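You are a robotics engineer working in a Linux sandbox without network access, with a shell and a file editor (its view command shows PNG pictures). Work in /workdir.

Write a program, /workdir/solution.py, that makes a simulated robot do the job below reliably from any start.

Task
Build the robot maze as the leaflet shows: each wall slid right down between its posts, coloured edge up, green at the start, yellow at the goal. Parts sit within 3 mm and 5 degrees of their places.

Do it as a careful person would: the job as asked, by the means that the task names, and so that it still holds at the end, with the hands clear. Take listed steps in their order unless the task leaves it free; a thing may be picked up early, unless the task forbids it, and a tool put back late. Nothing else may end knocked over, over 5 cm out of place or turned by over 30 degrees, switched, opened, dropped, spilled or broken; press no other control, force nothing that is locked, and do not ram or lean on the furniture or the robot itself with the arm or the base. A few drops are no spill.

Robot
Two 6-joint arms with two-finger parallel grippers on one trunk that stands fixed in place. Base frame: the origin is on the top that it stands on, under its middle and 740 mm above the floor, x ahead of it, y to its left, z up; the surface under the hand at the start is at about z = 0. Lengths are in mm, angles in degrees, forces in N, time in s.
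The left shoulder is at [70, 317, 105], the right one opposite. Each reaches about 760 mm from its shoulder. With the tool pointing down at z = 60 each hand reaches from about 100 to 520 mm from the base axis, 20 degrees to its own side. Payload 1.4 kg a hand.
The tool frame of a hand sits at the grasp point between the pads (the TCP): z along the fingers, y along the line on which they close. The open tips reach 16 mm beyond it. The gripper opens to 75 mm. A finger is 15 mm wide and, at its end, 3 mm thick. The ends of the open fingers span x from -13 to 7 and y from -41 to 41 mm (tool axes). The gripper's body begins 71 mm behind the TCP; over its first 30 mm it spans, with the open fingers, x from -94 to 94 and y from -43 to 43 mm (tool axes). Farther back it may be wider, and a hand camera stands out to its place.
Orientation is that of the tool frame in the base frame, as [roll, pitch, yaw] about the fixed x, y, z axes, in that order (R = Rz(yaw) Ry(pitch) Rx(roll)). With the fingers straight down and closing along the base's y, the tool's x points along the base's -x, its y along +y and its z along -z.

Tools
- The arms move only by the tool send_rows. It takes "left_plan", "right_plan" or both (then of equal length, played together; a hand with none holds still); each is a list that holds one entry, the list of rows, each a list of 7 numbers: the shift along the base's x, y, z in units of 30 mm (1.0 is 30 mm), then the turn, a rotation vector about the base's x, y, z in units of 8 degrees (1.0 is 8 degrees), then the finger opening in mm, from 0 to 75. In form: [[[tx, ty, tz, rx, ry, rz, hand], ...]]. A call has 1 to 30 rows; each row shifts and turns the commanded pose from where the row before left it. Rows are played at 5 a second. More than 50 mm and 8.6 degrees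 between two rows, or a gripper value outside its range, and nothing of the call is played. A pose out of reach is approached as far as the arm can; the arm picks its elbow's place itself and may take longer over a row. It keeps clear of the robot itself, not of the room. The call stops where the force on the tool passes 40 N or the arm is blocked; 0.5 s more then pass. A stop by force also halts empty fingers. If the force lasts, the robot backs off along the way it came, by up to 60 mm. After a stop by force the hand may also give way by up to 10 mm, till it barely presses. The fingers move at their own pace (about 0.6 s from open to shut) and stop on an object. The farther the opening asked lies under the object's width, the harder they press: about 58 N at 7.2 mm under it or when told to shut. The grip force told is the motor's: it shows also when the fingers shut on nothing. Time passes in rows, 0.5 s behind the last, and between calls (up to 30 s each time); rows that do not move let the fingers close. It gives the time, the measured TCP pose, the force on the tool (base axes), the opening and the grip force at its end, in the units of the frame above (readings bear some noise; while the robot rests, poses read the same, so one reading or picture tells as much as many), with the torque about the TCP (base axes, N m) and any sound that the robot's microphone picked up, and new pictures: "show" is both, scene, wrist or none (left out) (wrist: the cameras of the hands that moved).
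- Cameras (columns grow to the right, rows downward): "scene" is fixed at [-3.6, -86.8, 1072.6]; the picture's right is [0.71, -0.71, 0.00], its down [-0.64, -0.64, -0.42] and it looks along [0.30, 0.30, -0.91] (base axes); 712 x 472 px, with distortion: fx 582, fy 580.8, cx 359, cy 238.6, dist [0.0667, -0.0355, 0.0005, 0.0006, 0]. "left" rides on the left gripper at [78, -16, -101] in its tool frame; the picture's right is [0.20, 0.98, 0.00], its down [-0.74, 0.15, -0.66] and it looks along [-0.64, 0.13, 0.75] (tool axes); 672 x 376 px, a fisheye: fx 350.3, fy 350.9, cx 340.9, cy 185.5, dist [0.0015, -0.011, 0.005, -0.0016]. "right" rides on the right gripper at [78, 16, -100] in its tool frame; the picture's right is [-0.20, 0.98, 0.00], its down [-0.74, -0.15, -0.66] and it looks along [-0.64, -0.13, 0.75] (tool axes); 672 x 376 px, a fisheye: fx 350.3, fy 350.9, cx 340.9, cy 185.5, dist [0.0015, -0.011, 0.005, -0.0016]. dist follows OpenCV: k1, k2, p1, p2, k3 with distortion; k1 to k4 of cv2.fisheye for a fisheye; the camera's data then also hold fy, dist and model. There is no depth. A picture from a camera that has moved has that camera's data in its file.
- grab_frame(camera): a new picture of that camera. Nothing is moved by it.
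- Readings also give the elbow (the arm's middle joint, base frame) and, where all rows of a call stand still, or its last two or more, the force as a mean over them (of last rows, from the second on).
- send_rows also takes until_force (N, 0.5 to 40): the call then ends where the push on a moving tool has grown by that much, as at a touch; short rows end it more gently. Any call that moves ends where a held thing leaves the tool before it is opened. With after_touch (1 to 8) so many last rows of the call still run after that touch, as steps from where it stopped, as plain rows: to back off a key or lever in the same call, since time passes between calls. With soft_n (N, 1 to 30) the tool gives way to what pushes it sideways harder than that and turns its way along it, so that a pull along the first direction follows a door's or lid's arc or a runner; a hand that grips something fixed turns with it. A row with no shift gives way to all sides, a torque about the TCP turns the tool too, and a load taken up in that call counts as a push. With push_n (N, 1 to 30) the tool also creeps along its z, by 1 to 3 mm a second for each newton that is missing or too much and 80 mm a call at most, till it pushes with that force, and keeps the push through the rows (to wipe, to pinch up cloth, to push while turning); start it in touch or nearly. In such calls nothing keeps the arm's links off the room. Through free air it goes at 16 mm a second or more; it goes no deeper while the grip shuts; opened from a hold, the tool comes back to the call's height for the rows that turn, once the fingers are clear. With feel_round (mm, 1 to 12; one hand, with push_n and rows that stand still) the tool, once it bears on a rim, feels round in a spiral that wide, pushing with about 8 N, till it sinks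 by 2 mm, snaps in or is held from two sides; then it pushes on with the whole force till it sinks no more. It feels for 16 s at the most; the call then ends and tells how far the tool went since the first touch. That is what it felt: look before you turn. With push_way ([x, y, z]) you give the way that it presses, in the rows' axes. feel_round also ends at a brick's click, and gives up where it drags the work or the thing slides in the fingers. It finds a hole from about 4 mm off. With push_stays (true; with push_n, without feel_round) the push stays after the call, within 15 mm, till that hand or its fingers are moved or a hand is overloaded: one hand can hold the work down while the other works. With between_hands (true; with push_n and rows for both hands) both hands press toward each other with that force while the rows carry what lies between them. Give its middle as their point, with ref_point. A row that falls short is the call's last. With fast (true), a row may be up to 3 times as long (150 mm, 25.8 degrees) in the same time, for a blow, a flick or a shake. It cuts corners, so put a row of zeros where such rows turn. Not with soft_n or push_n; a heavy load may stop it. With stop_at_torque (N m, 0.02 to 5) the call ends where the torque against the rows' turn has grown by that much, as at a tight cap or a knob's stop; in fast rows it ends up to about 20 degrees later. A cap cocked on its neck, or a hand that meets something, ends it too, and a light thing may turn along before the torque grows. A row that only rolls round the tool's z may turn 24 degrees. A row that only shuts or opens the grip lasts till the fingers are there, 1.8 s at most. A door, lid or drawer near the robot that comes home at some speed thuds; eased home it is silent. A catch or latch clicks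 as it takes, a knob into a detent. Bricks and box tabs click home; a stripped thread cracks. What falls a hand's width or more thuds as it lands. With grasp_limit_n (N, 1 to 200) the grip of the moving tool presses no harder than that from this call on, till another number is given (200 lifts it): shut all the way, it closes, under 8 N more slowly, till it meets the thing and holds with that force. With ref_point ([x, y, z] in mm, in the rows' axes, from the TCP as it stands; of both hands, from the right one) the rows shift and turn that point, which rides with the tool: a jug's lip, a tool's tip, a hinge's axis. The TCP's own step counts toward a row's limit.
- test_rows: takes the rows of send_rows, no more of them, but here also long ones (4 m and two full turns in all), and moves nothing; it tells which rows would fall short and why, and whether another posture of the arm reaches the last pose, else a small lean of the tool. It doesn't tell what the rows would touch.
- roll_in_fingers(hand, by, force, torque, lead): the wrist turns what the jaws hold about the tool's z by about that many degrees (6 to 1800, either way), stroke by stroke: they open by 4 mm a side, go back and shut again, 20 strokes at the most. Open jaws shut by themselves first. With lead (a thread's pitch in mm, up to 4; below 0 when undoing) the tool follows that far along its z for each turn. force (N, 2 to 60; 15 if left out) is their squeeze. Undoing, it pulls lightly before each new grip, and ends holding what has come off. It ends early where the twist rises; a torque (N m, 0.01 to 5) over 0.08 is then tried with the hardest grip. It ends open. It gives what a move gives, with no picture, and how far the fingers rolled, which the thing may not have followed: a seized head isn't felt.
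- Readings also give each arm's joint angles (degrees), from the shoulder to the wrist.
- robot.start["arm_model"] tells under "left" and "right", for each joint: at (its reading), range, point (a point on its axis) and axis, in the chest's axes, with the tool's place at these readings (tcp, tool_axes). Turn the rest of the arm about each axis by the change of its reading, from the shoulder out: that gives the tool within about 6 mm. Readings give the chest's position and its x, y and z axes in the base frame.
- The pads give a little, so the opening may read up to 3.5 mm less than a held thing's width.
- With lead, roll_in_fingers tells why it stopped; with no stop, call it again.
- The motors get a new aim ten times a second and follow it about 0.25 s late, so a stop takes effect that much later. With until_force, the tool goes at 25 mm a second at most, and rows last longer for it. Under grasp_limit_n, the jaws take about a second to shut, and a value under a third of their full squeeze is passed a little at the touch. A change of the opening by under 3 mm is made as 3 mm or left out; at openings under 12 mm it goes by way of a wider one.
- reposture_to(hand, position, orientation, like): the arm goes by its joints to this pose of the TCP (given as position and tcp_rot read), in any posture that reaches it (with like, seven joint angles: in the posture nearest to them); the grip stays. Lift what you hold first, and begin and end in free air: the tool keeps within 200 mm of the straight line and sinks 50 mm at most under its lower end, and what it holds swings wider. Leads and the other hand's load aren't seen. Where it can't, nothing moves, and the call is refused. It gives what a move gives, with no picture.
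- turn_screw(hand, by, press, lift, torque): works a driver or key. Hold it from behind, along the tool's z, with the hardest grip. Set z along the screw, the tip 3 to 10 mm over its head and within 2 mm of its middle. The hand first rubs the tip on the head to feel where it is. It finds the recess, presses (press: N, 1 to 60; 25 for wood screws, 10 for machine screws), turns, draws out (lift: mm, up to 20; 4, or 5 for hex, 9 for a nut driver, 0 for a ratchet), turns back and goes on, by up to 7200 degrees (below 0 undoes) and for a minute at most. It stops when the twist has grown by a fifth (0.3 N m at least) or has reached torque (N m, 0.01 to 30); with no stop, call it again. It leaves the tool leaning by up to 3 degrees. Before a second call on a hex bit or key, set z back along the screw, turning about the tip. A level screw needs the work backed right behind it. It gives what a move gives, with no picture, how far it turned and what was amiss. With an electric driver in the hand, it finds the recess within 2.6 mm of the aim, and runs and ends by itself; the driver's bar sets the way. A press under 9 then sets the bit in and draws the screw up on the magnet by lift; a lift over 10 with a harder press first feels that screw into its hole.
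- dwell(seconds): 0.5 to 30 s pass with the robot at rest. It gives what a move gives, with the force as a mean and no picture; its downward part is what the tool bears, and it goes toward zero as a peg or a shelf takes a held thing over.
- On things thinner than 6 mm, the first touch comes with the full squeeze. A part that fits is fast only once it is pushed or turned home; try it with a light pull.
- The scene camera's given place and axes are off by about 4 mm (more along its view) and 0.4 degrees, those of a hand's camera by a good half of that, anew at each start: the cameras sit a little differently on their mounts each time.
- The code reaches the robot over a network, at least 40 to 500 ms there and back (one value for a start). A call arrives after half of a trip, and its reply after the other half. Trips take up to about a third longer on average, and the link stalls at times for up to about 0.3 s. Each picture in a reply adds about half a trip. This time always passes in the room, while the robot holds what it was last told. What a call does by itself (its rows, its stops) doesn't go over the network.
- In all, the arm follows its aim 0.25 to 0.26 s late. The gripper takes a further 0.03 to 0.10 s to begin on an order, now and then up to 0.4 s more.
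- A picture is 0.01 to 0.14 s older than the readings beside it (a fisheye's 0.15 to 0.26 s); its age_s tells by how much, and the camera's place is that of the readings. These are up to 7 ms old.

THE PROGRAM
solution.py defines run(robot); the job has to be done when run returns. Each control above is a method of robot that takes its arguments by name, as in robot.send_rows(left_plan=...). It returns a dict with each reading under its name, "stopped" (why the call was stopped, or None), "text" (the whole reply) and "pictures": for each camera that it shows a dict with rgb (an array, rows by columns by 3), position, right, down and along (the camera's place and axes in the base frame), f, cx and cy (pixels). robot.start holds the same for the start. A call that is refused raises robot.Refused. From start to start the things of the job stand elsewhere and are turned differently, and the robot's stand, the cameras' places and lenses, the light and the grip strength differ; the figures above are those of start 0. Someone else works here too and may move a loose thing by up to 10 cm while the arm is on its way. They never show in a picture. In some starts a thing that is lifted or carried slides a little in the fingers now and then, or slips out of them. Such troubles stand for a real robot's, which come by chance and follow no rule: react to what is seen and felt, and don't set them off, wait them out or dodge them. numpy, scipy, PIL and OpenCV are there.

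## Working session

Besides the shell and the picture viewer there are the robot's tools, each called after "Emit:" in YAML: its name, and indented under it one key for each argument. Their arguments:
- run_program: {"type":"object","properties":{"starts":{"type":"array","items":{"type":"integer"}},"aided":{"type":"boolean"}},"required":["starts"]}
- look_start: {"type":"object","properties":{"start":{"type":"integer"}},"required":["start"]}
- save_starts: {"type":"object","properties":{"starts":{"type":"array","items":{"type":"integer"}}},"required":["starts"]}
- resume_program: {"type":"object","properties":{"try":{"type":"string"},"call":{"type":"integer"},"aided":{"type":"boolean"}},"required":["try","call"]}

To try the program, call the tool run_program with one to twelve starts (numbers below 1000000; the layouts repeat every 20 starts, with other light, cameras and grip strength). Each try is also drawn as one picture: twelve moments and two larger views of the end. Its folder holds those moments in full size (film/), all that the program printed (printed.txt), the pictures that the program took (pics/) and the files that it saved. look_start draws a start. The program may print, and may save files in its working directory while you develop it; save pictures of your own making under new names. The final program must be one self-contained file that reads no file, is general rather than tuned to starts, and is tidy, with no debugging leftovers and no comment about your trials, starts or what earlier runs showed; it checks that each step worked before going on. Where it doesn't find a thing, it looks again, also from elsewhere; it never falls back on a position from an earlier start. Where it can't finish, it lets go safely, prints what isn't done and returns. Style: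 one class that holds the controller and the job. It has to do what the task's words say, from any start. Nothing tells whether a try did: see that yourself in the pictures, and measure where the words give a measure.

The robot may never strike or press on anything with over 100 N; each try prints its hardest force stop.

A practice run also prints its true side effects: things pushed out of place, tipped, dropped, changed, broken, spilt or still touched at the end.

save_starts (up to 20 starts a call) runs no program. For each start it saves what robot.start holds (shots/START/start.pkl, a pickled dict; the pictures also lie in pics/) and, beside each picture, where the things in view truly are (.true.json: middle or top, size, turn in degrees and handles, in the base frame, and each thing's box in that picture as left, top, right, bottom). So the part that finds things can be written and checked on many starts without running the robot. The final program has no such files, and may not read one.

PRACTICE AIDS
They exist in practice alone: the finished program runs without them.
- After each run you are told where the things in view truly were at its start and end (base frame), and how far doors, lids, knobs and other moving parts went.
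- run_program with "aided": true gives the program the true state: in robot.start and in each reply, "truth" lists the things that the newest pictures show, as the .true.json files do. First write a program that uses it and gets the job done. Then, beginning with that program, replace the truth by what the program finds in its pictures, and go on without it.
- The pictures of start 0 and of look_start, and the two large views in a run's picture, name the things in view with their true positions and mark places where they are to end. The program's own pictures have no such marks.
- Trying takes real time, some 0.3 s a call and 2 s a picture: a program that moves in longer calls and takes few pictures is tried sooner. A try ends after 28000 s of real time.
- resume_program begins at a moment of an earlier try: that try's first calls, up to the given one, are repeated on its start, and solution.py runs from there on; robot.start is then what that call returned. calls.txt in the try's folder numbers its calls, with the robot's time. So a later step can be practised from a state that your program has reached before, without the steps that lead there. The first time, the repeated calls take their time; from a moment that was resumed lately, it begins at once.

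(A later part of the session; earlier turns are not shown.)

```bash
        self.sightings = self.sightings[-39:] + [(terms, offset(true, read))]
        gram = np.block([[self.kernel(a, b) for b, _ in self.sightings] for a, _ in self.sightings])
        noise = np.tile([.5, .5, .4, .15, .15, .15], len(self.sightings))**2
        seen = np.concatenate([s for _, s in self.sightings])
        self.weights = np.linalg.solve(gram + np.diag(noise), seen).reshape(-1, 6)

    def misreading(self, read):
        if not self.sightings:
            return np.zeros(6)
        terms = self.error_terms(self.inverse(read))
        return sum(self.kernel(terms, s) @ w for (s, _), w in zip(self.sightings, self.weights))

    def as_read(self, true):
        """What the arm reads when the hand truly is at this pose."""
        read = true
        for _ in range(2):
            read = nudged(true, -self.misreading(read))
        return read

    def hand(self):
        read = self.read_tool()
        return nudged(read, self.misreading(read))

    def line(self, start, end, pace=35.0):
        """Poses from start to end, a row apart; the wrist turns by way of the middle of its range."""
        yaws = [heading(-p[:3, 0]) for p in (start, end)]
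        first, last = (frame(rz=-yaw)[:3, :3] @ p[:3, :3] for yaw, p in zip(yaws, (start, end)))
        lean = Rotation.from_matrix(last @ first.T).as_rotvec(degrees=True)
        shift = end[:3, 3] - start[:3, 3]
        count = int(max(1, np.ceil(norm(shift) / pace), np.ceil((abs(yaws[1] - yaws[0]) + norm(lean)) / 8)))
        poses = []
        for s in np.arange(1, count + 1) / count:
            pose = frame(*(start[:3, 3] + s * shift), rz=yaws[0] + s * (yaws[1] - yaws[0]))
            pose[:3, :3] = pose[:3, :3] @ frame(0, 0, 0, *(s * lean))[:3, :3] @ first
            poses.append(pose)
        return poses

    def play(self, poses, grip=None, show="none", **options):
        """Sends the commanded pose through these poses; tells whether all rows were played."""
        self.grip = self.grip if grip is None else float(grip)
        for first in range(0, len(poses), 30):
            rows = []
            for pose in poses[first:first + 30]:
                rows.append([*map(float, offset(pose, self.aim) / [30, 30, 30, 8, 8, 8]), self.grip])
                self.aim = pose
            last = first + 30 >= len(poses)
            self.reply = self.robot.send_rows(left_plan=[rows], show=show if last else "none", **options)
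            if self.reply["stopped"]:
                print("stopped:", self.reply["stopped"])
                self.aim = self.read_tool()
                return False
        return True

    def route(self, end):
        """Poses to `end` that pass over everything on the mat."""
        if norm(end[:2, 3] - self.aim[:2, 3]) < 25 and norm(offset(end, self.aim)[3:]) < 12:
            return self.line(self.aim, end, 15)
        ups = [nudged(p, np.r_[0, 0, max(0, self.TRAVEL - p[2, 3]), 0, 0, 0]) for p in (self.aim, end)]
        poses = self.line(self.aim, ups[0], 20) + self.line(*ups) + self.line(ups[1], end, 20)
        return [self.forward(self.inverse(p))[0] for p in poses[:-1]] + [end]

    def command_for(self, true):
        return self.forward(self.inverse(self.as_read(true)) - self.lag)[0]

    def settle(self, command, grip=None):
        """Comes down to the command with every joint turning its usual way, so that friction
        leaves the same lag each time."""
        joints = self.inverse(command)
        lead = [self.forward(np.clip(joints - s * self.LEAD_IN, *(self.limits + [-2, 2]).T))[0]
                for s in (1, 1, .7, .45, .25, .1, 0, 0, 0)]
        done = self.play(self.route(lead[0]) + lead[1:], grip, "wrist")
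        if done:
            self.lag = self.inverse(self.read_tool()) - joints
        return done

    # ------------------------------------------------------------------ seeing

    @staticmethod
    def camera_pose(picture):
        pose = frame(*picture["position"])
        axes = np.stack([picture["right"], picture["down"], picture["along"]], 1)
        pose[:3, :3] = Rotation.from_matrix(axes).as_matrix()
        return pose

    def view(self, camera):
        """The newest picture of a camera with its colour cast taken out, and where the camera is thought to be."""
        if camera not in (self.reply.get("pictures") or {}):
            self.reply = {**self.reply, **self.robot.grab_frame(camera=camera)}
        picture = self.reply["pictures"][camera]
        image = picture["rgb"].astype(np.float32) / 255
        some = image[::5, ::5].reshape(-1, 3) + .01
        cast_ = np.ones(3, np.float32)
        for limit in (1.6, 1.3, 1.15):
            even = some / cast_
            grey = some[(even.max(1) < limit * even.min(1)) & (some.max(1) < .97) & (some.min(1) > .08)]
            if len(grey) > 100:
                cast_ = np.median(grey / grey.mean(1, keepdims=True), axis=0)
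        view = SimpleNamespace(picture=picture, image=image / cast_, pose=self.camera_pose(picture),
                               gripper=body([]), located=False)
        if camera == "left":
            view.read = view.pose @ inv(self.mount)
            view.pose = nudged(view.read, self.misreading(view.read)) @ self.mount
            view.gripper = placed(inv(self.mount) @ frame(y=self.pad_side), hand_body(self.reply["left_opening"]))
        return view

    @staticmethod
    def outline(view, thing, others, spacing):
        """Points on the visible edges of a body in the camera's frame, with the colours on their two sides."""
        picture, corners = view.picture, thing.corners
        scene = joined([thing, others, view.gripper])
        colours = np.r_[scene.colours, OTHER]
        solid = np.repeat(np.arange(len(corners)), 12)
        a, b = corners[:, EDGES[:, 0]].reshape(-1, 3), corners[:, EDGES[:, 1]].reshape(-1, 3)
        length = picture["f"] * norm(a / norm(a, axis=1)[:, None] - b / norm(b, axis=1)[:, None], axis=1)
        count = np.where((length > 3) & (thing.colours[solid] != TEAL), np.maximum(1, length // spacing), 0).astype(int)
        edge = np.repeat(np.arange(len(a)), count)
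        share = (np.arange(len(edge)) - np.repeat(np.cumsum(count) - count, count) + .5) / count[edge]
        points = a[edge] + share[:, None] * (b - a)[edge]
        pixels = project(picture, points)
        inside = (points[:, 2] > 10) & (pixels > 3).all(1) & (pixels < np.array(view.image.shape[1::-1]) - 4).all(1)
        edge, points, pixels = edge[inside], points[inside], pixels[inside]
        normals = (project(picture, points + 1e-3 * (b - a)[edge]) - pixels)[:, ::-1] * [-1, 1]
        normals /= norm(normals, axis=1, keepdims=True) + 1e-12
        (left, near), (right, far) = (cast(scene.corners, rays(picture, pixels + s * normals)) for s in (-.15, .15))
        sides = colours[np.stack([left, right], 1)]
        low, high = sides.min(1), sides.max(1)
        keep = (((left == solid[edge]) ^ (right == solid[edge])) & (np.minimum(near, far) > norm(points, axis=1) - 4)
                & (low != high) & ((high < OTHER) | (high == OTHER) & (low >= RED)))
        points, pixels, normals, sides = points[keep], pixels[keep], normals[keep], sides[keep]
        keep = np.ones(len(points), bool)
        for side, s in enumerate((-2.2, 2.2)):
            keep &= colours[cast(scene.corners, rays(picture, pixels + s * normals))[0]] == sides[:, side]
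        step = TINT[sides[keep, 1]] - TINT[sides[keep, 0]]
        mix = step - .9 * (sides[keep].max(1) >= TEAL)[:, None] * step.mean(1, keepdims=True)
        return SimpleNamespace(points=points[keep], pixels=pixels[keep], normals=normals[keep], sides=sides[keep],
                               mix=(mix / (mix * step).sum(1, keepdims=True)).astype(np.float32))

    @staticmethod
    def sample(view, line, pixels):
        """How far the picture has gone over from an edge's first colour to its second, at pixels (edge, n, 2)."""
        pixels = pixels.astype(np.float32)
        colour = cv2.remap(view.image, pixels[..., 0], pixels[..., 1], cv2.INTER_LINEAR, borderMode=cv2.BORDER_REPLICATE)
        return np.einsum("enc,ec->en", colour, line.mix)

    def best_shift(self, view, line, reach):
        """The shift in the picture at which most of an outline's edges show."""
        steps = np.arange(-reach, reach + .1, 2.0)
        shifts = np.stack(np.meshgrid(steps, steps), -1).reshape(-1, 2)
        rise = sum(s * self.sample(view, line, (line.pixels + 2 * s * line.normals)[:, None] + shifts) for s in (-1, 1))
        score = np.clip(rise, -.2, .5).mean(0) - .03 * (norm(shifts, axis=1) / reach)**2
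        return shifts[score.argmax()]

    def find_edges(self, view, line, pixels, reach):
        """Where each edge shows along its normal within reach of these pixels, and how clearly (0 to 1)."""
        steps = np.arange(-reach - 2, reach + 2.1, .5)
        across = pixels[:, None] + steps[:, None] * line.normals[:, None]
        along = (line.normals[:, ::-1] * [1, -1])[:, None]
        profile = sum(self.sample(view, line, across + s * along) for s in (-1.2, 0, 1.2)) / 3
        rise = (profile[:, 4:] + profile[:, 3:-1] - profile[:, 1:-3] - profile[:, :-4]) / 2
        before, here, after, steps = rise[:, :-2], rise[:, 1:-1], rise[:, 2:], steps[3:-3]
        score = np.where((here >= before) & (here > after) & (here > .09),
                         np.minimum(here, .35) * np.exp(-.5 * (steps / (reach + 1))**2), 0)
        best = np.arange(len(score)), score.argmax(1)
        bend = np.minimum(before[best] - 2 * here[best] + after[best], -1e-6)
        found = score[best] > 0
        at = np.where(found, steps[best[1]] + .25 * (before[best] - after[best]) / bend, 0)
        return pixels + at[:, None] * line.normals, found * np.minimum(here[best] / .3, 1)

    def align(self, view, thing, prior, spread, others, reaches=(6, 3, 2), search=0, start=None, spacing=4.0):
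        """Fits a body's outline to the picture. Poses are in the camera's frame; `spread` tells how far the body
        may be off `prior` along and about its own axes."""
        pose = prior if start is None else start
        stiffness = np.diag(1 / np.array(spread, float)**2)
        fit = SimpleNamespace(pose=pose, share=0.0, count=0, doubt=np.array(spread, float), line=None)
        for stage, reach in enumerate(reaches):
            line = self.outline(view, placed(pose, thing), others, spacing)
            if len(line.points) < 8:
                return fit
            shift = self.best_shift(view, line, search) if search and not stage else 0
            target, clear = self.find_edges(view, line, line.pixels + shift, reach)
            own = carry(inv(pose), line.points)
            for turn in range(5):
                points = carry(pose, own)
                pixels = project(view.picture, points)
                miss = ((target - pixels) * line.normals).sum(1)
                slope = np.stack([((project(view.picture, points + .01 * axis) - pixels) * line.normals).sum(1) * 100
                                  for axis in pose[:3, :3].T], 1)
                jacobian = np.c_[slope, np.radians(np.cross(own, slope))]
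                rest = miss if turn else miss - line.normals @ (shift * np.ones(2))
                weight = clear / (1 + (rest / (reach / 3 if turn else reach))**2)
                normal = jacobian.T @ (jacobian * weight[:, None]) + stiffness
                drift = offset(inv(prior) @ pose, np.eye(4))
                pose = pose @ frame(*np.linalg.solve(normal, jacobian.T @ (weight * miss) - stiffness @ drift))
        good = (clear > 0) & (np.abs(miss) < 1.2)
        return SimpleNamespace(pose=pose, share=good.mean(), count=int(good.sum()), line=line, good=good, miss=miss,
                               doubt=np.sqrt(np.diag(inv(normal))))

    @staticmethod
    def patches(view, colour):
        """The pixels of each patch of one of the kit's colours."""
        r, g, b = np.moveaxis(cv2.GaussianBlur(view.image, (0, 0), .6), -1, 0)
        if colour == RED:
            mask = (r > 1.7 * g) & (r > 1.6 * b) & (r - g > .12)
        elif colour == GREEN:
            mask = (g > 1.35 * r) & (g > 1.3 * b) & (g - b > .08)
        else:
            mask = (g > 2 * b) & (r > .95 * g) & (r < 1.5 * g) & (g - b > .2)
        count, labels, stats, _ = cv2.connectedComponentsWithStats(mask.astype(np.uint8), connectivity=4)
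        found = []
        for i in range(1, count):
            x, y, w, h, area = stats[i]
            if area >= 25:
                found.append(np.argwhere(labels[y:y + h, x:x + w] == i)[:, ::-1] + [float(x), float(y)])
        return found

    @staticmethod
    def footprint(view, pixels, height):
        """Middle, heading, length and width of a patch, taken to lie level at this height."""
        way = rays(view.picture, pixels) @ view.pose[:3, :3].T
        points = (view.pose[:3, 3] + way * ((height - view.pose[2, 3]) / np.minimum(way[:, 2], -.05))[:, None])[:, :2]
        (x, y), (length, width), angle = cv2.minAreaRect(points.astype(np.float32))
        if width > length:
            length, width, angle = width, length, angle + 90
        return SimpleNamespace(middle=np.array([x, y, height]), heading=angle, length=length, width=width, pixels=pixels)

    def tile_pairs(self, view):
        """Green and yellow squares that lie as far apart as the board's start and goal."""
        squares = [[f for f in (self.footprint(view, p, BOARD_TOP) for p in self.patches(view, colour))
                    if 35 < f.width and f.length < 90] for colour in (GREEN, YELLOW)]
        return [(s, g) for s in squares[0] for g in squares[1]
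                if abs(norm(s.middle - g.middle) - norm(START_TILE - GOAL_TILE)) < 35]

    def board_between(self, start, goal):
        turn = heading(goal.middle - start.middle) - heading(GOAL_TILE - START_TILE)
        return frame(*((start.middle + goal.middle) / 2), rz=turn)

    def find_board(self, view):
        """The board's pose from a view whose camera pose is taken as true, or None."""
        best = None
        for pair in self.tile_pairs(view):
            fit = self.align(view, self.board_shape, inv(view.pose) @ self.board_between(*pair),
                             (20, 20, .01, .01, .01, 10), body([]), (6, 4, 2))
            if fit.share > .5 and (best is None or fit.count > best.count):
                best = fit
        return best and view.pose @ best.pose

    def walls_in(self, view, but=None):
        """All walls that are known of, in the camera's frame."""
        walls = [*self.loose, *self.built.values()]
        things = [placed(inv(view.pose) @ w.pose, wall_body(w.colour)) for w in walls if w is not but]
        if self.held and self.held is not but and len(view.gripper.colours):
            things.append(placed(inv(self.mount) @ self.held.pose, wall_body(self.held.colour)))
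        return joined(things)

    def backdrop(self, view, but=None):
        return joined([placed(inv(view.pose) @ self.board, self.board_shape), self.walls_in(view, but)])

    def locate(self, view):
        """Corrects a hand view's pose by the board and learns from it; tells whether that worked."""
        prior = inv(view.pose) @ self.board
        spread = (4, 4, 4, 2, 2, 2) if self.sightings else (30, 30, 15, 6, 6, 6)
        starts = [prior]
        if not self.sightings:
            starts += [inv(view.pose) @ self.board_between(*pair) for pair in self.tile_pairs(view)]
        best = None
        for start in starts[::-1]:
            for search, reaches in ((10, (6, 3, 2)), (24, (14, 10, 6, 3, 2))):
                fit = self.align(view, self.board_shape, prior, spread, self.walls_in(view), reaches, search, start)
                best = fit if best is None or fit.share > best.share else best
                if best.share > .8:
                    break
        self.note("locate", view, best)
        if best.share > .7 and best.count > 60:
            view.pose, view.located = self.board @ inv(best.pose), True
            self.learn(view.read, view.pose @ inv(self.mount))
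        return view.located

    def spot_walls(self, view):
        """The walls that stand in full sight off their places."""
        found = []
        for colour in NAME:
            for pixels in self.patches(view, colour):
                cap = self.footprint(view, pixels, RACK_TOP + WALL_HEIGHT - 2)
                if not (55 < cap.length < 100 and cap.width < 24 and norm(cap.middle - self.board[:3, 3]) < 450):
                    continue
                if any(norm(cap.middle[:2] - w.pose[:2, 3]) < 15 for w in self.built.values()):
                    continue
                pose = frame(*cap.middle[:2], RACK_TOP + WALL_HEIGHT / 2, rz=cap.heading)
                close = norm(view.pose[:3, 3] - cap.middle) < 400
                board = placed(inv(view.pose) @ self.board, self.board_shape)
                fit = self.align(view, wall_body(colour), inv(view.pose) @ pose,
                                 (10, 10, 3 if close else .1, .3, .3, 10), board, (6, 3, 2) if close else (3, 2, 2), spacing=3.0)
                self.note("spot", view, fit)
                if fit.share > .6:
                    found.append(SimpleNamespace(colour=colour, pose=view.pose @ fit.pose))
        return found

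    def update_loose(self, view):
        """Notes the walls that a view shows; returns them."""
        seen = self.spot_walls(view)
        self.loose = seen + [w for w in self.loose if all(norm(w.pose[:2, 3] - s.pose[:2, 3]) > 14 for s in seen)]
        return seen

    def check_held(self, view):
        """Measures how the wall sits in the fingers."""
        wall = self.held
        fit = self.align(view, wall_body(wall.colour), inv(self.mount) @ wall.pose, (4, 2, 3, .4, 4, .5),
                         self.backdrop(view, wall), (6, 3, 2), spacing=2.5)
        self.note("held", view, fit)
        wall.pose = self.mount @ fit.pose
        print("  held", np.round(offset(wall.pose, DOWN), 2), round(fit.share, 2), fit.count, np.round(fit.doubt, 2))
        return fit.share > .6

    def note(self, *args):
        pass

    # ------------------------------------------------------------------ the job

    def facing(self, pose, hand_on_wall):
        """The wall's pose or its half turn, whichever lets the wrist stay nearer the middle of its range."""
        def strain(option):
            hand = option @ hand_on_wall
            joints = self.inverse(hand)
            return abs(joints[5]) + 10 * norm(offset(self.forward(joints)[0], hand))
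        return min((pose, pose @ frame(rz=180)), key=strain)

    def survey(self):
        view = self.view("scene")
        self.board = self.find_board(view)
        if self.board is None:
            raise Unfinished("the board was not found")
        self.update_loose(view)
        print("board", np.round(offset(self.board, np.eye(4)), 1))
        for w in self.loose:
            print("  wall", NAME[w.colour], np.round(offset(w.pose, np.eye(4)), 1))
        for place in ((-50, 0, 130, 0, 0, 0), (-20, 60, 100, 0, 0, 0), (-20, -60, 100, 0, 0, -45)):
            self.settle(self.command_for(self.board @ frame(*place) @ DOWN), 30)
            view = self.view("left")
            print("located", self.locate(view), np.round(offset(view.pose @ inv(self.mount), view.read), 2))

    def pick(self, colour, slot):
        options = [w for w in self.loose if w.colour == colour]
        if not options:
            raise Unfinished(f"no {NAME[colour]} wall was found")
        wall = min(options, key=lambda w: norm(w.pose[:3, 3] - slot[:3, 3]))
        on_wall = frame(z=self.GRIP_RISE) @ DOWN @ frame(y=-self.pad_side)
        pose = self.facing(wall.pose, on_wall)
        self.settle(self.command_for(pose @ frame(x=-15, z=55) @ on_wall), 26)
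        command = None
        for attempt in range(4):
            view = self.view("left")
            seen = [w for w in self.update_loose(view) if norm(w.pose[:2, 3] - pose[:2, 3]) < 20 and w.colour == colour]
            if not seen:
                raise Unfinished("the wall is not there")
            wall = seen[0]
            pose = self.facing(wall.pose, on_wall)
            goal = pose @ frame(x=-4, z=34) @ on_wall
            error = offset(goal, view.pose @ inv(self.mount))
            print("  pick", np.round(offset(pose, np.eye(4)), 1), "error", np.round(error, 2))
            if command is not None and norm(error[:2]) < 1.2 and norm(error[3:]) < 1:
                break
            command = self.command_for(goal) if command is None else nudged(command, error)
            self.settle(command)
        hand = view.pose @ inv(self.mount)
        down = nudged(self.aim, offset(self.as_read(pose @ on_wall), self.as_read(hand)))
        self.play(self.line(self.aim, down, 7) + [down])
        self.play([down] * 4, 0, "wrist")
        print("  grip", self.reply["left_opening"], self.reply["left_gripper_force"])
        self.loose = [w for w in self.loose if w is not wall]
        self.held = SimpleNamespace(colour=colour, pose=inv(self.hand()) @ pose)
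        print("  expect", np.round(offset(self.held.pose, DOWN), 2))
        self.held.pose = inv(on_wall)
        self.check_held(self.view("left"))
        self.play(self.line(self.aim, nudged(self.aim, np.r_[0, 0, 45, 0, 0, 0]), 9))

    def insert(self, index, slot):
        slot = self.facing(slot, inv(self.held.pose))
        above = slot @ frame(z=POST_HEIGHT + 5)
        command = self.command_for(above @ inv(self.held.pose))
        for attempt in range(5):
            self.settle(command)
            view = self.view("left")
            self.locate(view)
            self.check_held(view)
            hand = view.pose @ inv(self.mount)
            miss = offset(inv(above) @ hand @ self.held.pose, np.eye(4))
            print("  place", np.round(miss, 2), "lag", np.round(self.lag, 2))
            if attempt and np.abs(miss[:2]).max() < .7 and np.abs(miss[3:]).max() < .7:
                break
            command = nudged(command, offset(above @ inv(self.held.pose), hand))
        seated = slot @ inv(self.held.pose)
        down = nudged(self.aim, offset(self.as_read(seated), self.as_read(hand)))
        way = self.line(self.aim, down, 3.5)
        self.play(way[:4] + [way[3]], show="wrist")
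        view = self.view("left")
        self.locate(view)
        self.check_held(view)
        print("  entered", np.round(offset(inv(slot) @ view.pose @ inv(self.mount) @ self.held.pose, np.eye(4)), 2), self.reply["left_force"])
        press = nudged(down, np.r_[0, 0, -6, 0, 0, 0])
        self.play(way[4:] + [press] * 3, show="wrist")
        view = self.view("left")
        self.locate(view)
        self.check_held(view)
        print("  seated", np.round(offset(inv(slot) @ view.pose @ inv(self.mount) @ self.held.pose, np.eye(4)), 2), self.reply["left_force"])
        self.play([down] * 2)
        self.play([down] * 2, 22)
        self.built[index] = SimpleNamespace(colour=self.held.colour, pose=slot)
        self.held = None
        self.play(self.line(self.aim, nudged(self.aim, np.r_[0, 0, 45, 0, 0, 0]), 9))

    def run(self):
        try:
            self.survey()
            for index, (step, colour, x, y, turn) in enumerate(LEAFLET):
                print("wall", index, "t", self.reply["time"])
                slot = self.board @ frame(x, y, WALL_HEIGHT / 2, rz=turn)
                self.pick(colour, slot)
                self.insert(index, slot)
        except Unfinished as reason:
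            print("Not done:", reason)


def run(robot):
    MazeBuilder(robot).run()
EOF
cat > devtail.py <<'EOF'


# ---- development wrapper
import pickle as _pk, time as _tm
np.set_printoptions(suppress=True, linewidth=200)
_big = np.ones(30_000_000, np.uint8); del _big
class _Proxy:
    def __init__(self, robot):
        self._r = robot; self.start = robot.start; self.Refused = robot.Refused
        self._f = open('log.pkl', 'wb'); self._n = 0
        self._save('start', {}, robot.start)
    def _save(self, name, kw, r):
        r = dict(r)
        r['pictures'] = {c: {**p, 'rgb': cv2.imencode('.png', p['rgb'])[1].tobytes()} for c, p in (r.get('pictures') or {}).items()}
        _pk.dump((name, kw, r), self._f); self._f.flush()
    def __getattr__(self, name):
        def call(**kw):
            r = getattr(self._r, name)(**kw)
            if name != 'test_rows':
                self._n += 1
            self._save(name, kw, r)
            if r.get('pictures') or r.get('stopped'):
                print(f'   [call {self._n} {name} t={r.get("time")}]')
            return r
        return call
_run = run
def run(robot):
    t = _tm.time(); c = _tm.process_time()
    _run(_Proxy(robot))
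    print('real', round(_tm.time() - t), 'cpu', round(_tm.process_time() - c))
EOF
cat > mk.sh <<'EOF'
cat /workdir/main.py /workdir/devtail.py > /workdir/solution.py
EOF
cat > env.sh <<'EOF'
export MALLOC_TRIM_THRESHOLD_=1000000000 MALLOC_MMAP_THRESHOLD_=1000000000 OMP_NUM_THREADS=1 OPENBLAS_NUM_THREADS=1
EOF
cat > t_scene.py <<'EOF'
import pickle, json, time, numpy as np
from types import SimpleNamespace
from main import *
np.set_printoptions(precision=1,suppress=True,linewidth=200)
for i in range(20):
    d=pickle.load(open(f'shots/{i}/start.pkl','rb')); t=time.time()
    b=MazeBuilder(SimpleNamespace(start=d)); v=b.view('scene'); b.board=b.find_board(v)
    if b.board is None: print(i,'no board'); continue
    W=b.update_loose(v)
    tr=[t for t in json.load(open(f'shots/{i}/pics/000_scene.true.json'))['things'] if 'wall' in t['name']]
    bx=280 if i in (3,13,14) else 330
    D=frame(bx,280,12)@inv(b.board)
    e=[min(norm((D@w.pose)[:2,3]-np.array(t['centre'][:2])) for t in tr if t['name'].startswith(NAME[w.colour])) for w in W]
    print(i,offset(b.board,frame(bx,280,12)),len(W),np.array(e),round(time.time()-t,1), norm(offset(b.forward(b.inverse(b.aim))[0],b.aim)).round(3), b.inverse(b.aim)-b.home_joints)
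EOF
. ./env.sh; python3 t_scene.py
```

```text
0 [-2.7 -5.2 -0.  -0.   0.   0. ] 10 [0.9 0.9 1.5 1.5 1.  1.1 1.  1.  0.8 1.4] 0.6 0.0 [ 0.1 -0.   0.  -0.   0.   0.1]
1 [ 3.6  8.2  0.   0.  -0.  -0.1] 10 [0.8 0.9 0.5 0.5 0.6 0.5 0.5 0.5 0.7 0.6] 0.5 0.0 [ 0.  0. -0.  0.  0.  0.]
2 [ 1.9 -3.   0.   0.  -0.  -0. ] 10 [0.7 0.5 0.8 0.2 0.6 0.5 0.6 0.5 0.6 0.3] 0.8 0.0 [ 0.  -0.1  0.2 -0.1  0.   0. ]
3 [-2.  -2.8 -0.  -0.   0.  -0.1] 9 [1.  0.8 0.8 0.8 0.7 0.7 1.1 0.7 0.9] 0.5 0.0 [ 0.  -0.1  0.   0.1  0.   0. ]
4 [-9.2  3.9 -0.  -0.   0.   0.1] 10 [0.8 0.9 0.7 1.1 1.1 1.3 1.  1.2 0.9 1.1] 0.5 0.0 [0.  0.  0.  0.  0.  0.1]
5 [10.3 -5.6  0.   0.  -0.  -0.1] 10 [1.5 1.  1.  0.5 1.3 0.7 0.2 0.7 0.5 0.4] 0.5 0.0 [-0. -0.  0. -0. -0. -0.]
6 [ 2.8 23.3  0.   0.  -0.  -0. ] 10 [2.4 1.9 1.5 0.7 0.5 0.7 0.4 1.2 0.8 1.1] 0.3 0.0 [ 0.  -0.1  0.1 -0.1 -0.  -0. ]
7 [-3.6 -1.5  0.   0.  -0.   0.2] 10 [0.5 0.4 0.5 0.5 0.5 0.5 0.3 0.4 0.1 0.6] 0.3 0.0 [-0.  0. -0. -0. -0. -0.]
8 [-1.7 -1.7 -0.  -0.   0.   0.3] 10 [0.8 1.  1.2 1.3 1.7 1.4 1.1 1.8 2.  1.2] 0.3 0.0 [-0.  -0.   0.  -0.1 -0.  -0. ]
9 [-1.6 14.6  0.   0.   0.   0.3] 10 [0.3 0.4 0.6 0.4 0.5 0.6 0.4 0.8 0.6 0.5] 0.4 0.0 [ 0.  -0.1  0.1 -0.   0.  -0. ]
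10 [-3.6  2.7  0.   0.  -0.   0.1] 10 [0.7 0.5 0.5 0.4 0.7 0.6 0.6 0.5 0.7 0.6] 0.4 0.0 [-0.  -0.1  0.1 -0.   0.  -0. ]
11 [ 6.5  5.7 -0.  -0.  -0.  -0.2] 10 [0.5 0.2 0.4 1.  0.8 1.2 0.6 0.6 0.9 0.7] 0.4 0.0 [-0. -0. -0. -0. -0.  0.]
12 [-4.1  6.8  0.   0.   0.   0.2] 10 [0.7 0.7 2.3 2.3 1.3 0.9 0.9 0.6 1.1 1.8] 0.3 0.0 [-0.  -0.1  0.1 -0.1  0.   0. ]
13 [-2.3  3.   0.   0.  -0.  -0.2] 10 [1.5 1.3 1.2 1.1 1.  0.8 0.6 0.9 0.6 1.6] 0.5 0.0 [ 0.1 -0.1  0.1 -0.1  0.   0. ]
14 [-6.3 -6.4  0.   0.  -0.   0.2] 10 [0.8 0.8 0.5 0.4 1.1 0.7 0.6 0.4 0.5 0.5] 0.5 0.0 [ 0.  -0.   0.1 -0.1  0.1  0. ]
15 [ 5.6 -5.7  0.  -0.  -0.  -0.1] 10 [0.4 0.6 0.6 0.4 0.5 0.6 0.4 0.4 0.3 0.6] 0.6 0.0 [ 0. -0. -0. -0.  0.  0.]
16 [-1.   8.   0.   0.  -0.   0.2] 10 [1.2 0.8 0.7 0.9 0.5 0.9 0.9 0.9 0.8 0.9] 0.5 0.0 [ 0.   0.  -0.1  0.1  0.   0. ]
17 [ 1. -1. -0. -0.  0. -0.] 10 [2.5 1.8 1.8 1.9 0.8 0.9 1.  1.4 0.9 2.2] 0.5 0.0 [ 0. -0.  0. -0.  0.  0.]
18 [-3.2  4.8  0.   0.  -0.   0. ] 10 [0.8 0.8 0.7 0.5 0.4 0.4 0.4 0.5 0.2 0.9] 0.5 0.0 [ 0.   0.   0.  -0.   0.   0.1]
19 [ 6.4  6.2  0.   0.  -0.  -0.3] 10 [3.1 3.1 1.9 2.3 2.1 1.8 2.2 2.1 2.2 2.6] 0.5 0.0 [-0. -0.  0.  0. -0.  0.]
```

```bash
cd /workdir; sh mk.sh
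```

```text
(no output)
```

Emit:
run_program:
  starts: [1]

```text
start 1: the program ran to its end; ended at 439 s after 150 calls; force stops 5, the hardest at 41 N; side effects: none; picture: runs/005_start1/film.png
truly, at the start (base frame, mm): red-topped wall middle [238.0, 506.0, 23.0], turned -90.0 degrees; red-topped wall middle [284.0, 54.0, 23.0], turned -90.0 degrees; red-topped wall middle [330.0, 506.0, 23.0], turned -90.0 degrees; red-topped wall middle [376.0, 54.0, 23.0], turned -90.0 degrees; yellow-topped wall middle [284.0, 506.0, 23.0], turned -90.0 degrees; green-topped wall middle [330.0, 54.0, 23.0], turned -90.0 degrees; red-topped wall middle [376.0, 506.0, 23.0], turned -90.0 degrees; red-topped wall middle [422.0, 506.0, 23.0], turned -90.0 degrees; red-topped wall middle [238.0, 54.0, 23.0], turned -90.0 degrees; red-topped wall middle [422.0, 54.0, 23.0], turned -90.0 degrees; red scrap tray middle [315.0, -185.0, 13.0], turned -90.0 degrees; new servo middle [275.0, -470.0, 24.0], turned -82.0 degrees; leaflet middle [587.0, -450.0, 133.0], turned -90.0 degrees; burnt servo middle [405.0, -565.0, 24.0], turned -102.0 degrees; scanner head middle [284.0, -565.0, 19.0], turned -75.0 degrees
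truly, at the end (base frame, mm): red-topped wall middle [240.0, 280.0, 28.0], turned 90.0 degrees; red-topped wall middle [285.0, 145.0, 28.0], turned 0.0 degrees; red-topped wall middle [285.0, 325.0, 28.0], turned -180.0 degrees; red-topped wall middle [375.0, 235.0, 28.0], turned 0.0 degrees; yellow-topped wall middle [409.0, 187.0, 28.0], turned 90.0 degrees; green-topped wall middle [285.0, 415.0, 28.0], turned 0.0 degrees; red-topped wall middle [375.0, 415.0, 28.0], turned -180.0 degrees; red-topped wall middle [420.0, 370.0, 28.0], turned -90.0 degrees; red-topped wall middle [240.0, 190.0, 28.0], turned -90.0 degrees; red-topped wall middle [420.0, 280.0, 28.0], turned -90.0 degrees; red scrap tray middle [315.0, -185.0, 13.0], turned -90.0 degrees; new servo middle [275.0, -470.0, 24.0], turned -82.0 degrees; leaflet middle [587.0, -450.0, 133.0], turned -90.0 degrees; burnt servo middle [405.0, -565.0, 24.0], turned -102.0 degrees; scanner head middle [284.0, -565.0, 19.0], turned -75.0 degrees; leaflet middle [599.0, 222.0, 133.0], turned -86.0 degrees
end_rows t=373.4]
  pick [241.5 514.6  22.9   0.3   0.   90. ] error [ 0.25 -0.23  0.57  0.47  0.06  0.31]
   [call 128 send_rows t=377.8]
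  grip 7.2 55.8
  expect [ 0.05  0.11 10.48  0.26  0.2   0.14]
  held [-0.68  0.83 11.46 -0.03 -0.72 -0.04] 0.95 74 [0.72 0.24 1.58 0.39 1.72 0.37]
   [call 131 send_rows t=389.0]
  held [ 0.75  0.04  7.67 -0.01 -0.92  0.23] 1.0 130 [0.34 0.16 1.16 0.18 0.47 0.24]
  place [ 8.74  5.32  3.78  3.77  0.89 -0.02] lag [ 4.73 -0.65  0.88 -1.06  2.09  4.85]
   [call 132 send_rows t=392.2]
  held [ 1.02 -0.04  7.24 -0.03 -0.75  0.24] 0.98 121 [0.35 0.16 1.19 0.19 0.57 0.25]
  place [-0.89  0.69 -0.76  0.08  0.29 -0.18] lag [ 4.22 -0.91  1.21 -1.42  1.9   4.22]
   [call 133 send_rows t=395.4]
  held [ 0.92 -0.03  7.16 -0.01 -1.01  0.26] 1.0 127 [0.34 0.16 1.16 0.18 0.48 0.24]
  place [ 0.57 -0.2   0.53 -0.05 -0.22  0.21] lag [ 4.57 -0.9   1.09 -1.33  1.89  4.69]
   [call 134 send_rows t=397.6]
  held [ 1.15 -0.01  7.31  0.07 -0.43  0.13] 0.98 112 [0.38 0.18 1.28 0.2  0.92 0.27]
  entered [-0.11 -0.11 24.5  -0.35  0.63  0.35] [1.1, 1.6, 1.7]
   [call 135 send_rows t=401.0]
  held [ 1.15  0.02  7.33  0.15 -0.47  0.1 ] 0.98 90 [0.94 0.2  1.65 0.22 2.43 0.36]
  seated [-0.71 -0.31  2.92 -0.23  0.65  0.28] [0.3, 0.6, 10.7]
wall 9 t 406.4
   [call 139 send_rows t=411.0]
  pick [241.6  61.2  25.8   0.    0.  -90. ] error [-12.1  -12.98 -17.02  -0.95  -0.57   0.51]
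   [call 140 send_rows t=414.0]
  pick [241.4  62.   23.7   0.   -0.1 -90.2] error [-0.18  0.98 -2.09 -0.43 -0.17 -0.3 ]
   [call 142 send_rows t=418.5]
  grip 7.2 56.0
  expect [ 0.49  0.29  9.81 -0.06 -0.13  0.16]
  held [-0.56  0.27  8.48  0.05 -1.34  0.1 ] 0.95 73 [0.65 0.22 1.48 0.39 1.61 0.34]
   [call 144 send_rows t=424.8]
  held [ 0.02  0.05  7.6   0.21 -0.98  0.18] 0.99 119 [0.36 0.17 1.19 0.19 0.55 0.26]
  place [ 0.77 -6.81 -4.78  0.6   0.06 -0.12] lag [ 4.02  0.88 -0.66 -0.5   2.14  4.  ]
   [call 145 send_rows t=428.1]
  held [-0.    0.03  7.51  0.21 -1.07  0.21] 0.98 119 [0.36 0.17 1.19 0.19 0.52 0.26]
  place [-0.12  0.41 -0.78  0.1   0.13  0.02] lag [ 4.    0.96 -0.49 -0.73  2.37  3.95]
   [call 146 send_rows t=430.4]
  held [ 0.19  0.06  7.64  0.25 -0.6   0.09] 0.99 107 [0.43 0.19 1.34 0.21 1.04 0.29]
  entered [-0.29  0.42 22.88 -0.    0.59  0.15] [0.1, 0.7, 1.5]
   [call 147 send_rows t=433.8]
  held [ 0.07  0.04  7.03  0.29 -1.35  0.06] 0.99 86 [0.89 0.21 1.66 0.23 2.35 0.36]
  seated [-0.29  0.24  2.6   0.13 -0.1   0.11] [1.3, 1.0, 10.9]
real 304 cpu 31
```

```bash
cd /workdir; grep -v "call " runs/005_start1/printed.txt | head -105 | cut -c1-220
```

```text
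board [333.6 288.2  12.    0.   -0.   -0.1]
  wall red [426.6 514.3  23.   -0.   -0.   90. ]
  wall red [380.4 514.8  23.   -0.   -0.   89.9]
  wall red [334.4 514.3  23.   -0.   -0.   89.7]
  wall red [242.  514.7  23.   -0.   -0.   89.9]
  wall red [425.5  61.5  23.   -0.   -0.   89.8]
  wall red [379.4  61.7  23.   -0.   -0.   89.8]
  wall red [287.2  61.7  23.    0.    0.   89.8]
  wall red [241.2  61.7  23.    0.    0.   89.9]
  wall green [333.2  61.5  23.    0.    0.   89.9]
  wall yellow [288.4 514.6  23.   -0.   -0.   90. ]
located True [ 3.94 10.55  1.4   1.89  0.72  0.95]
located True [3.19 9.07 1.33 1.5  1.1  0.96]
located True [ 4.68 11.83  1.95  2.42  0.06  0.94]
wall 0 t 14.5
  pick [286.8 519.7  20.    0.1   0.1  89.9] error [ -2.59  15.94 -23.69  -0.13   0.09  -0.13]
  pick [286.5 519.5  20.9   0.3   0.   89.8] error [-1.15 -1.34  1.11  0.08 -0.01 -0.29]
  pick [286.9 519.2  21.3   0.2   0.   89.9] error [ 0.3  -0.49  1.47  0.31 -0.18  0.04]
  grip 19.4 55.5
  expect [-0.73 -1.06 10.92  0.18  0.19  0.07]
  held [-1.37  1.71 13.39 -0.08 -0.84 -0.09] 0.92 119 [0.74 0.19 1.46 0.4  1.66 0.28]
stopped: stopped in row 3 (left hand): the force on the tool passed its limit at 40 N (the readings are from after the stop); the commanded pose is now the measured one
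  held [-1.86  3.26 15.65 -0.14 -2.82 -0.09] 0.93 128 [0.76 0.22 1.64 0.4  1.87 0.29]
  place [-321.57 -140.4   -47.83   -1.78   -4.28 -179.67] lag [-0.08 -0.29 -0.54  0.48 -0.31 -0.23]
stopped: stopped in row 5 (left hand): the force on the tool passed its limit at 41 N (the readings are from after the stop); the commanded pose is now the measured one
  held [-2.18  4.33 17.55 -0.18 -3.75  0.  ] 0.94 136 [0.82 0.24 1.71 0.4  2.09 0.31]
  place [-321.87 -142.15  -49.11   -1.46   -7.21 -179.57] lag [-0.08 -0.29 -0.54  0.48 -0.31 -0.23]
stopped: stopped in row 5 (left hand): the force on the tool passed its limit at 41 N (the readings are from after the stop); the commanded pose is now the measured one
  held [-2.72  5.14 19.19 -0.23 -5.29  0.15] 0.95 146 [0.72 0.25 1.68 0.4  1.88 0.29]
  place [-322.01 -143.33  -50.41   -2.27   -9.2  -179.66] lag [-0.08 -0.29 -0.54  0.48 -0.31 -0.23]
stopped: stopped in row 5 (left hand): the force on the tool passed its limit at 41 N (the readings are from after the stop); the commanded pose is now the measured one
  held [-0.68  2.6  17.02 -0.17 -4.68 -0.11] 0.98 90 [0.75 0.21 1.64 0.4  2.03 0.33]
  place [-320.35 -137.52  -47.19    0.33  -10.19 -179.31] lag [-0.08 -0.29 -0.54  0.48 -0.31 -0.23]
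stopped: stopped in row 5 (left hand): the force on the tool passed its limit at 40 N (the readings are from after the stop); the commanded pose is now the measured one
  held [-0.13  1.77 15.93 -0.15 -5.03 -0.26] 0.93 75 [0.72 0.24 1.55 0.4  1.94 0.37]
  place [-325.43 -131.54  -36.94   -2.29  -10.39 -179.14] lag [-0.08 -0.29 -0.54  0.48 -0.31 -0.23]
  held [-0.22  1.75 15.88 -0.16 -5.21 -0.15] 0.91 72 [0.8  0.24 1.6  0.4  2.19 0.38]
  entered [-311.67 -125.61   -0.91    1.82   10.23  173.54] [3.2, 5.3, 4.3]
  held [ 1.75  0.13  9.88  0.26 -6.49  0.21] 0.96 116 [0.24 0.16 1.16 0.2  0.49 0.23]
  seated [  0.13 -10.22   1.88   0.83   0.93   0.84] [-1.9, 2.8, 1.4]
wall 1 t 78.9
  pick [425.5  62.5  23.9  -0.   -0.1 -90. ] error [  5.8   -3.07 -17.66  -1.77   1.58  -0.09]
  pick [425.6  62.3  23.9  -0.   -0.1 -90.1] error [-0.97 -0.63  0.64  0.04  0.25  0.21]
  grip 7.2 56.7
  expect [ 1.78 -0.41 10.44 -0.06 -0.06  0.1 ]
  held [ 0.62  0.28  9.12  0.03 -0.67  0.05] 0.95 75 [0.74 0.22 1.53 0.39 1.83 0.35]
  held [ 0.93 -0.08  7.62  0.18 -1.23  0.29] 0.99 127 [0.33 0.16 1.16 0.18 0.47 0.24]
  place [ 2.32 -6.7  -0.03  0.52 -1.26 -0.19] lag [ 2.34 -2.09  3.11 -2.56  1.83  2.18]
  held [ 1.01 -0.11  7.5   0.16 -1.18  0.34] 0.99 124 [0.34 0.17 1.19 0.19 0.49 0.24]
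  place [ 0.45 -0.19 -1.02  0.19 -0.    0.22] lag [ 2.38 -2.22  3.64 -3.06  1.79  2.49]
  held [ 1.23 -0.07  7.63  0.22 -0.65  0.19] 1.0 113 [0.39 0.18 1.35 0.2  0.91 0.27]
  entered [-0.31 -0.2  24.54  0.05  0.77  0.33] [1.2, 0.2, 2.5]
  held [ 1.22 -0.06  7.51  0.23 -0.77  0.18] 0.99 90 [0.94 0.2  1.65 0.22 2.45 0.36]
  seated [-0.77 -0.38  3.17  0.22  0.78  0.3 ] [4.4, -1.6, 8.3]
wall 2 t 112.0
  pick [424.3 515.   22.8   0.   -0.   89.8] error [ 11.91   6.92 -24.81   4.64  -1.21   0.63]
  pick [424.5 515.4  24.    0.4  -0.   89.8] error [-1.39 -0.23  1.4   0.76  0.42 -0.16]
  pick [424.6 515.4  24.3   0.3  -0.   89.9] error [-0.79  0.5   1.01 -0.26 -0.27  0.12]
  grip 7.2 56.1
  expect [-0.98 -0.75 14.67 -0.08  0.61  0.1 ]
  held [-4.02  0.85 14.25 -0.12 -2.38 -0.19] 0.94 63 [0.74 0.26 1.74 0.4  1.79 0.39]
  held [-2.44  0.46 13.83  0.16  0.22 -0.17] 1.0 109 [0.43 0.19 1.34 0.21 0.62 0.29]
  place [-3.14 -4.49  3.12 -1.15  3.12 -0.1 ] lag [ 0.15 -0.46  0.66  1.07 -1.93  0.07]
  held [-2.49  0.38 13.46  0.17 -0.12 -0.09] 0.98 112 [0.42 0.18 1.29 0.2  0.5  0.27]
  place [-0.07 -0.06 -2.18  0.43 -0.13  0.03] lag [ 0.06  0.04  0.52  1.25 -2.07  0.21]
  held [-2.21  0.38 13.95  0.26  0.79 -0.16] 0.99 100 [0.47 0.2  1.46 0.22 1.05 0.31]
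  entered [-0.39 -0.4  24.24 -0.1   0.67  0.08] [0.0, 0.8, 1.4]
  held [-2.69  0.45 14.03  0.44 -0.07 -0.15] 1.0 70 [1.06 0.22 1.84 0.25 2.62 0.39]
  seated [-0.39 -0.15 -0.01 -0.2  -0.17  0.1 ] [2.5, 1.3, 4.5]
wall 3 t 152.2
  pick [379.4 514.9  23.3   0.1  -0.   89.7] error [  3.22   9.89 -25.94  -0.81  -0.36  -0.44]
  pick [379.  515.1  23.3   0.3   0.   89.8] error [-1.19 -0.68  0.86  0.35 -0.09  0.37]
  pick [378.9 515.2  23.    0.3  -0.   89.8] error [-1.36 -0.11  0.52  0.22 -0.12  0.01]
  pick [379.3 514.9  23.7   0.3  -0.   89.8] error [ 2.3   0.32  3.63  0.14 -0.2  -0.29]
  grip 7.2 56.0
  expect [-0.14  0.24 18.71  0.11  0.47 -0.15]
  held [-3.51  0.45 16.25 -0.15 -4.42  0.15] 0.82 60 [0.83 0.26 2.   0.4  2.86 0.41]
  held [-0.3  -0.08 19.95 -0.06  0.35  0.19] 0.87 106 [0.41 0.17 1.32 0.2  0.9  0.24]
  place [ 1.49 -2.46 -3.04  2.52  4.23 -0.16] lag [ 1.65 -0.9   1.37  0.42  1.4   1.84]
  held [ 0.14  0.06 20.74  0.17 -0.8   0.15] 1.0 114 [0.4  0.18 1.37 0.21 0.96 0.26]
  place [-1.94 -0.59 -2.73 -0.22 -0.7   0.3 ] lag [ 1.78 -0.8   1.5   0.34  1.7   2.07]
  held [-0.21  0.05 20.62  0.2  -1.67  0.28] 0.99 124 [0.34 0.17 1.28 0.19 0.55 0.23]
  place [ 0.89 -0.24  1.6  -0.06 -1.25 -0.61] lag [ 1.8  -1.09  1.59  0.29  1.57  1.7 ]
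  held [-0.24  0.03 20.71  0.23 -1.66  0.35] 0.99 121 [0.35 0.17 1.28 0.2  0.55 0.23]
  place [ 0.53  0.45 -0.83 -0.13 -0.06  0.38] lag [ 1.66 -0.9   1.44  0.34  1.5   2.05]
  held [ 0.02  0.07 20.95  0.32 -0.93  0.22] 1.0 95 [0.57 0.24 2.29 0.21 1.17 0.27]
  entered [-0.14 -0.17 24.89 -0.17  0.98  0.55] [1.4, 0.6, 1.8]
  held [-0.27  0.13 20.85  0.44 -1.6   0.14] 1.0 96 [0.97 0.2  1.64 0.23 2.49 0.34]
  seated [-0.14 -0.08  1.39  0.04  0.3   0.44] [0.7, 1.3, 6.3]
wall 4 t 201.7
  pick [333.3  62.3  24.3  -0.   -0.  -90.2] error [ -6.07  -2.41 -23.66   0.24   1.39   0.12]
  pick [333.4  62.1  24.   -0.   -0.1 -90.1] error [ 0.55 -0.23  0.83  0.1   0.03  0.36]
  grip 7.2 56.1
  expect [ 0.33 -0.75  9.9  -0.21 -0.17  0.07]
  held [-0.55  0.4   9.    0.03 -1.19 -0.03] 1.0 78 [0.61 0.22 1.46 0.39 1.52 0.35]
  held [-0.02  0.    7.48  0.31 -1.42  0.18] 1.0 105 [0.38 0.18 1.19 0.21 0.55 0.26]
  place [-11.65  -7.13  -2.04  -1.1    0.73   0.04] lag [ 2.57 -0.93  1.57  0.18  1.82  2.92]
  held [ 0.18 -0.05  7.37  0.21 -1.11  0.26] 0.99 118 [0.35 0.17 1.19 0.19 0.56 0.26]
  place [-1.86  0.89  2.05  0.07  0.04 -0.23] lag [ 2.06 -1.47  1.67  0.31  1.7   2.25]
  held [ 0.08 -0.07  7.27  0.16 -1.37  0.33] 0.98 120 [0.34 0.17 1.18 0.19 0.49 0.25]
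  place [ 1.11  0.23 -1.5  -0.13  0.07 -0.28] lag [ 2.15 -0.85  1.46  0.33  1.63  2.1 ]
  held [ 0.14 -0.1   7.23  0.13 -1.29  0.37] 0.98 118 [0.35 0.17 1.18 0.19 0.51 0.25]
  place [-0.83 -0.13  0.97  0.11  0.01  0.11] lag [ 2.06 -1.1   1.47  0.52  1.68  2.23]
  held [ 0.08 -0.08  7.37  0.14 -1.3   0.37] 0.98 119 [0.35 0.17 1.18 0.19 0.51 0.26]
  place [-0.18  0.12  0.05 -0.11 -0.34 -0.08] lag [ 1.96 -1.34  1.63  0.37  1.48  2.04]
```

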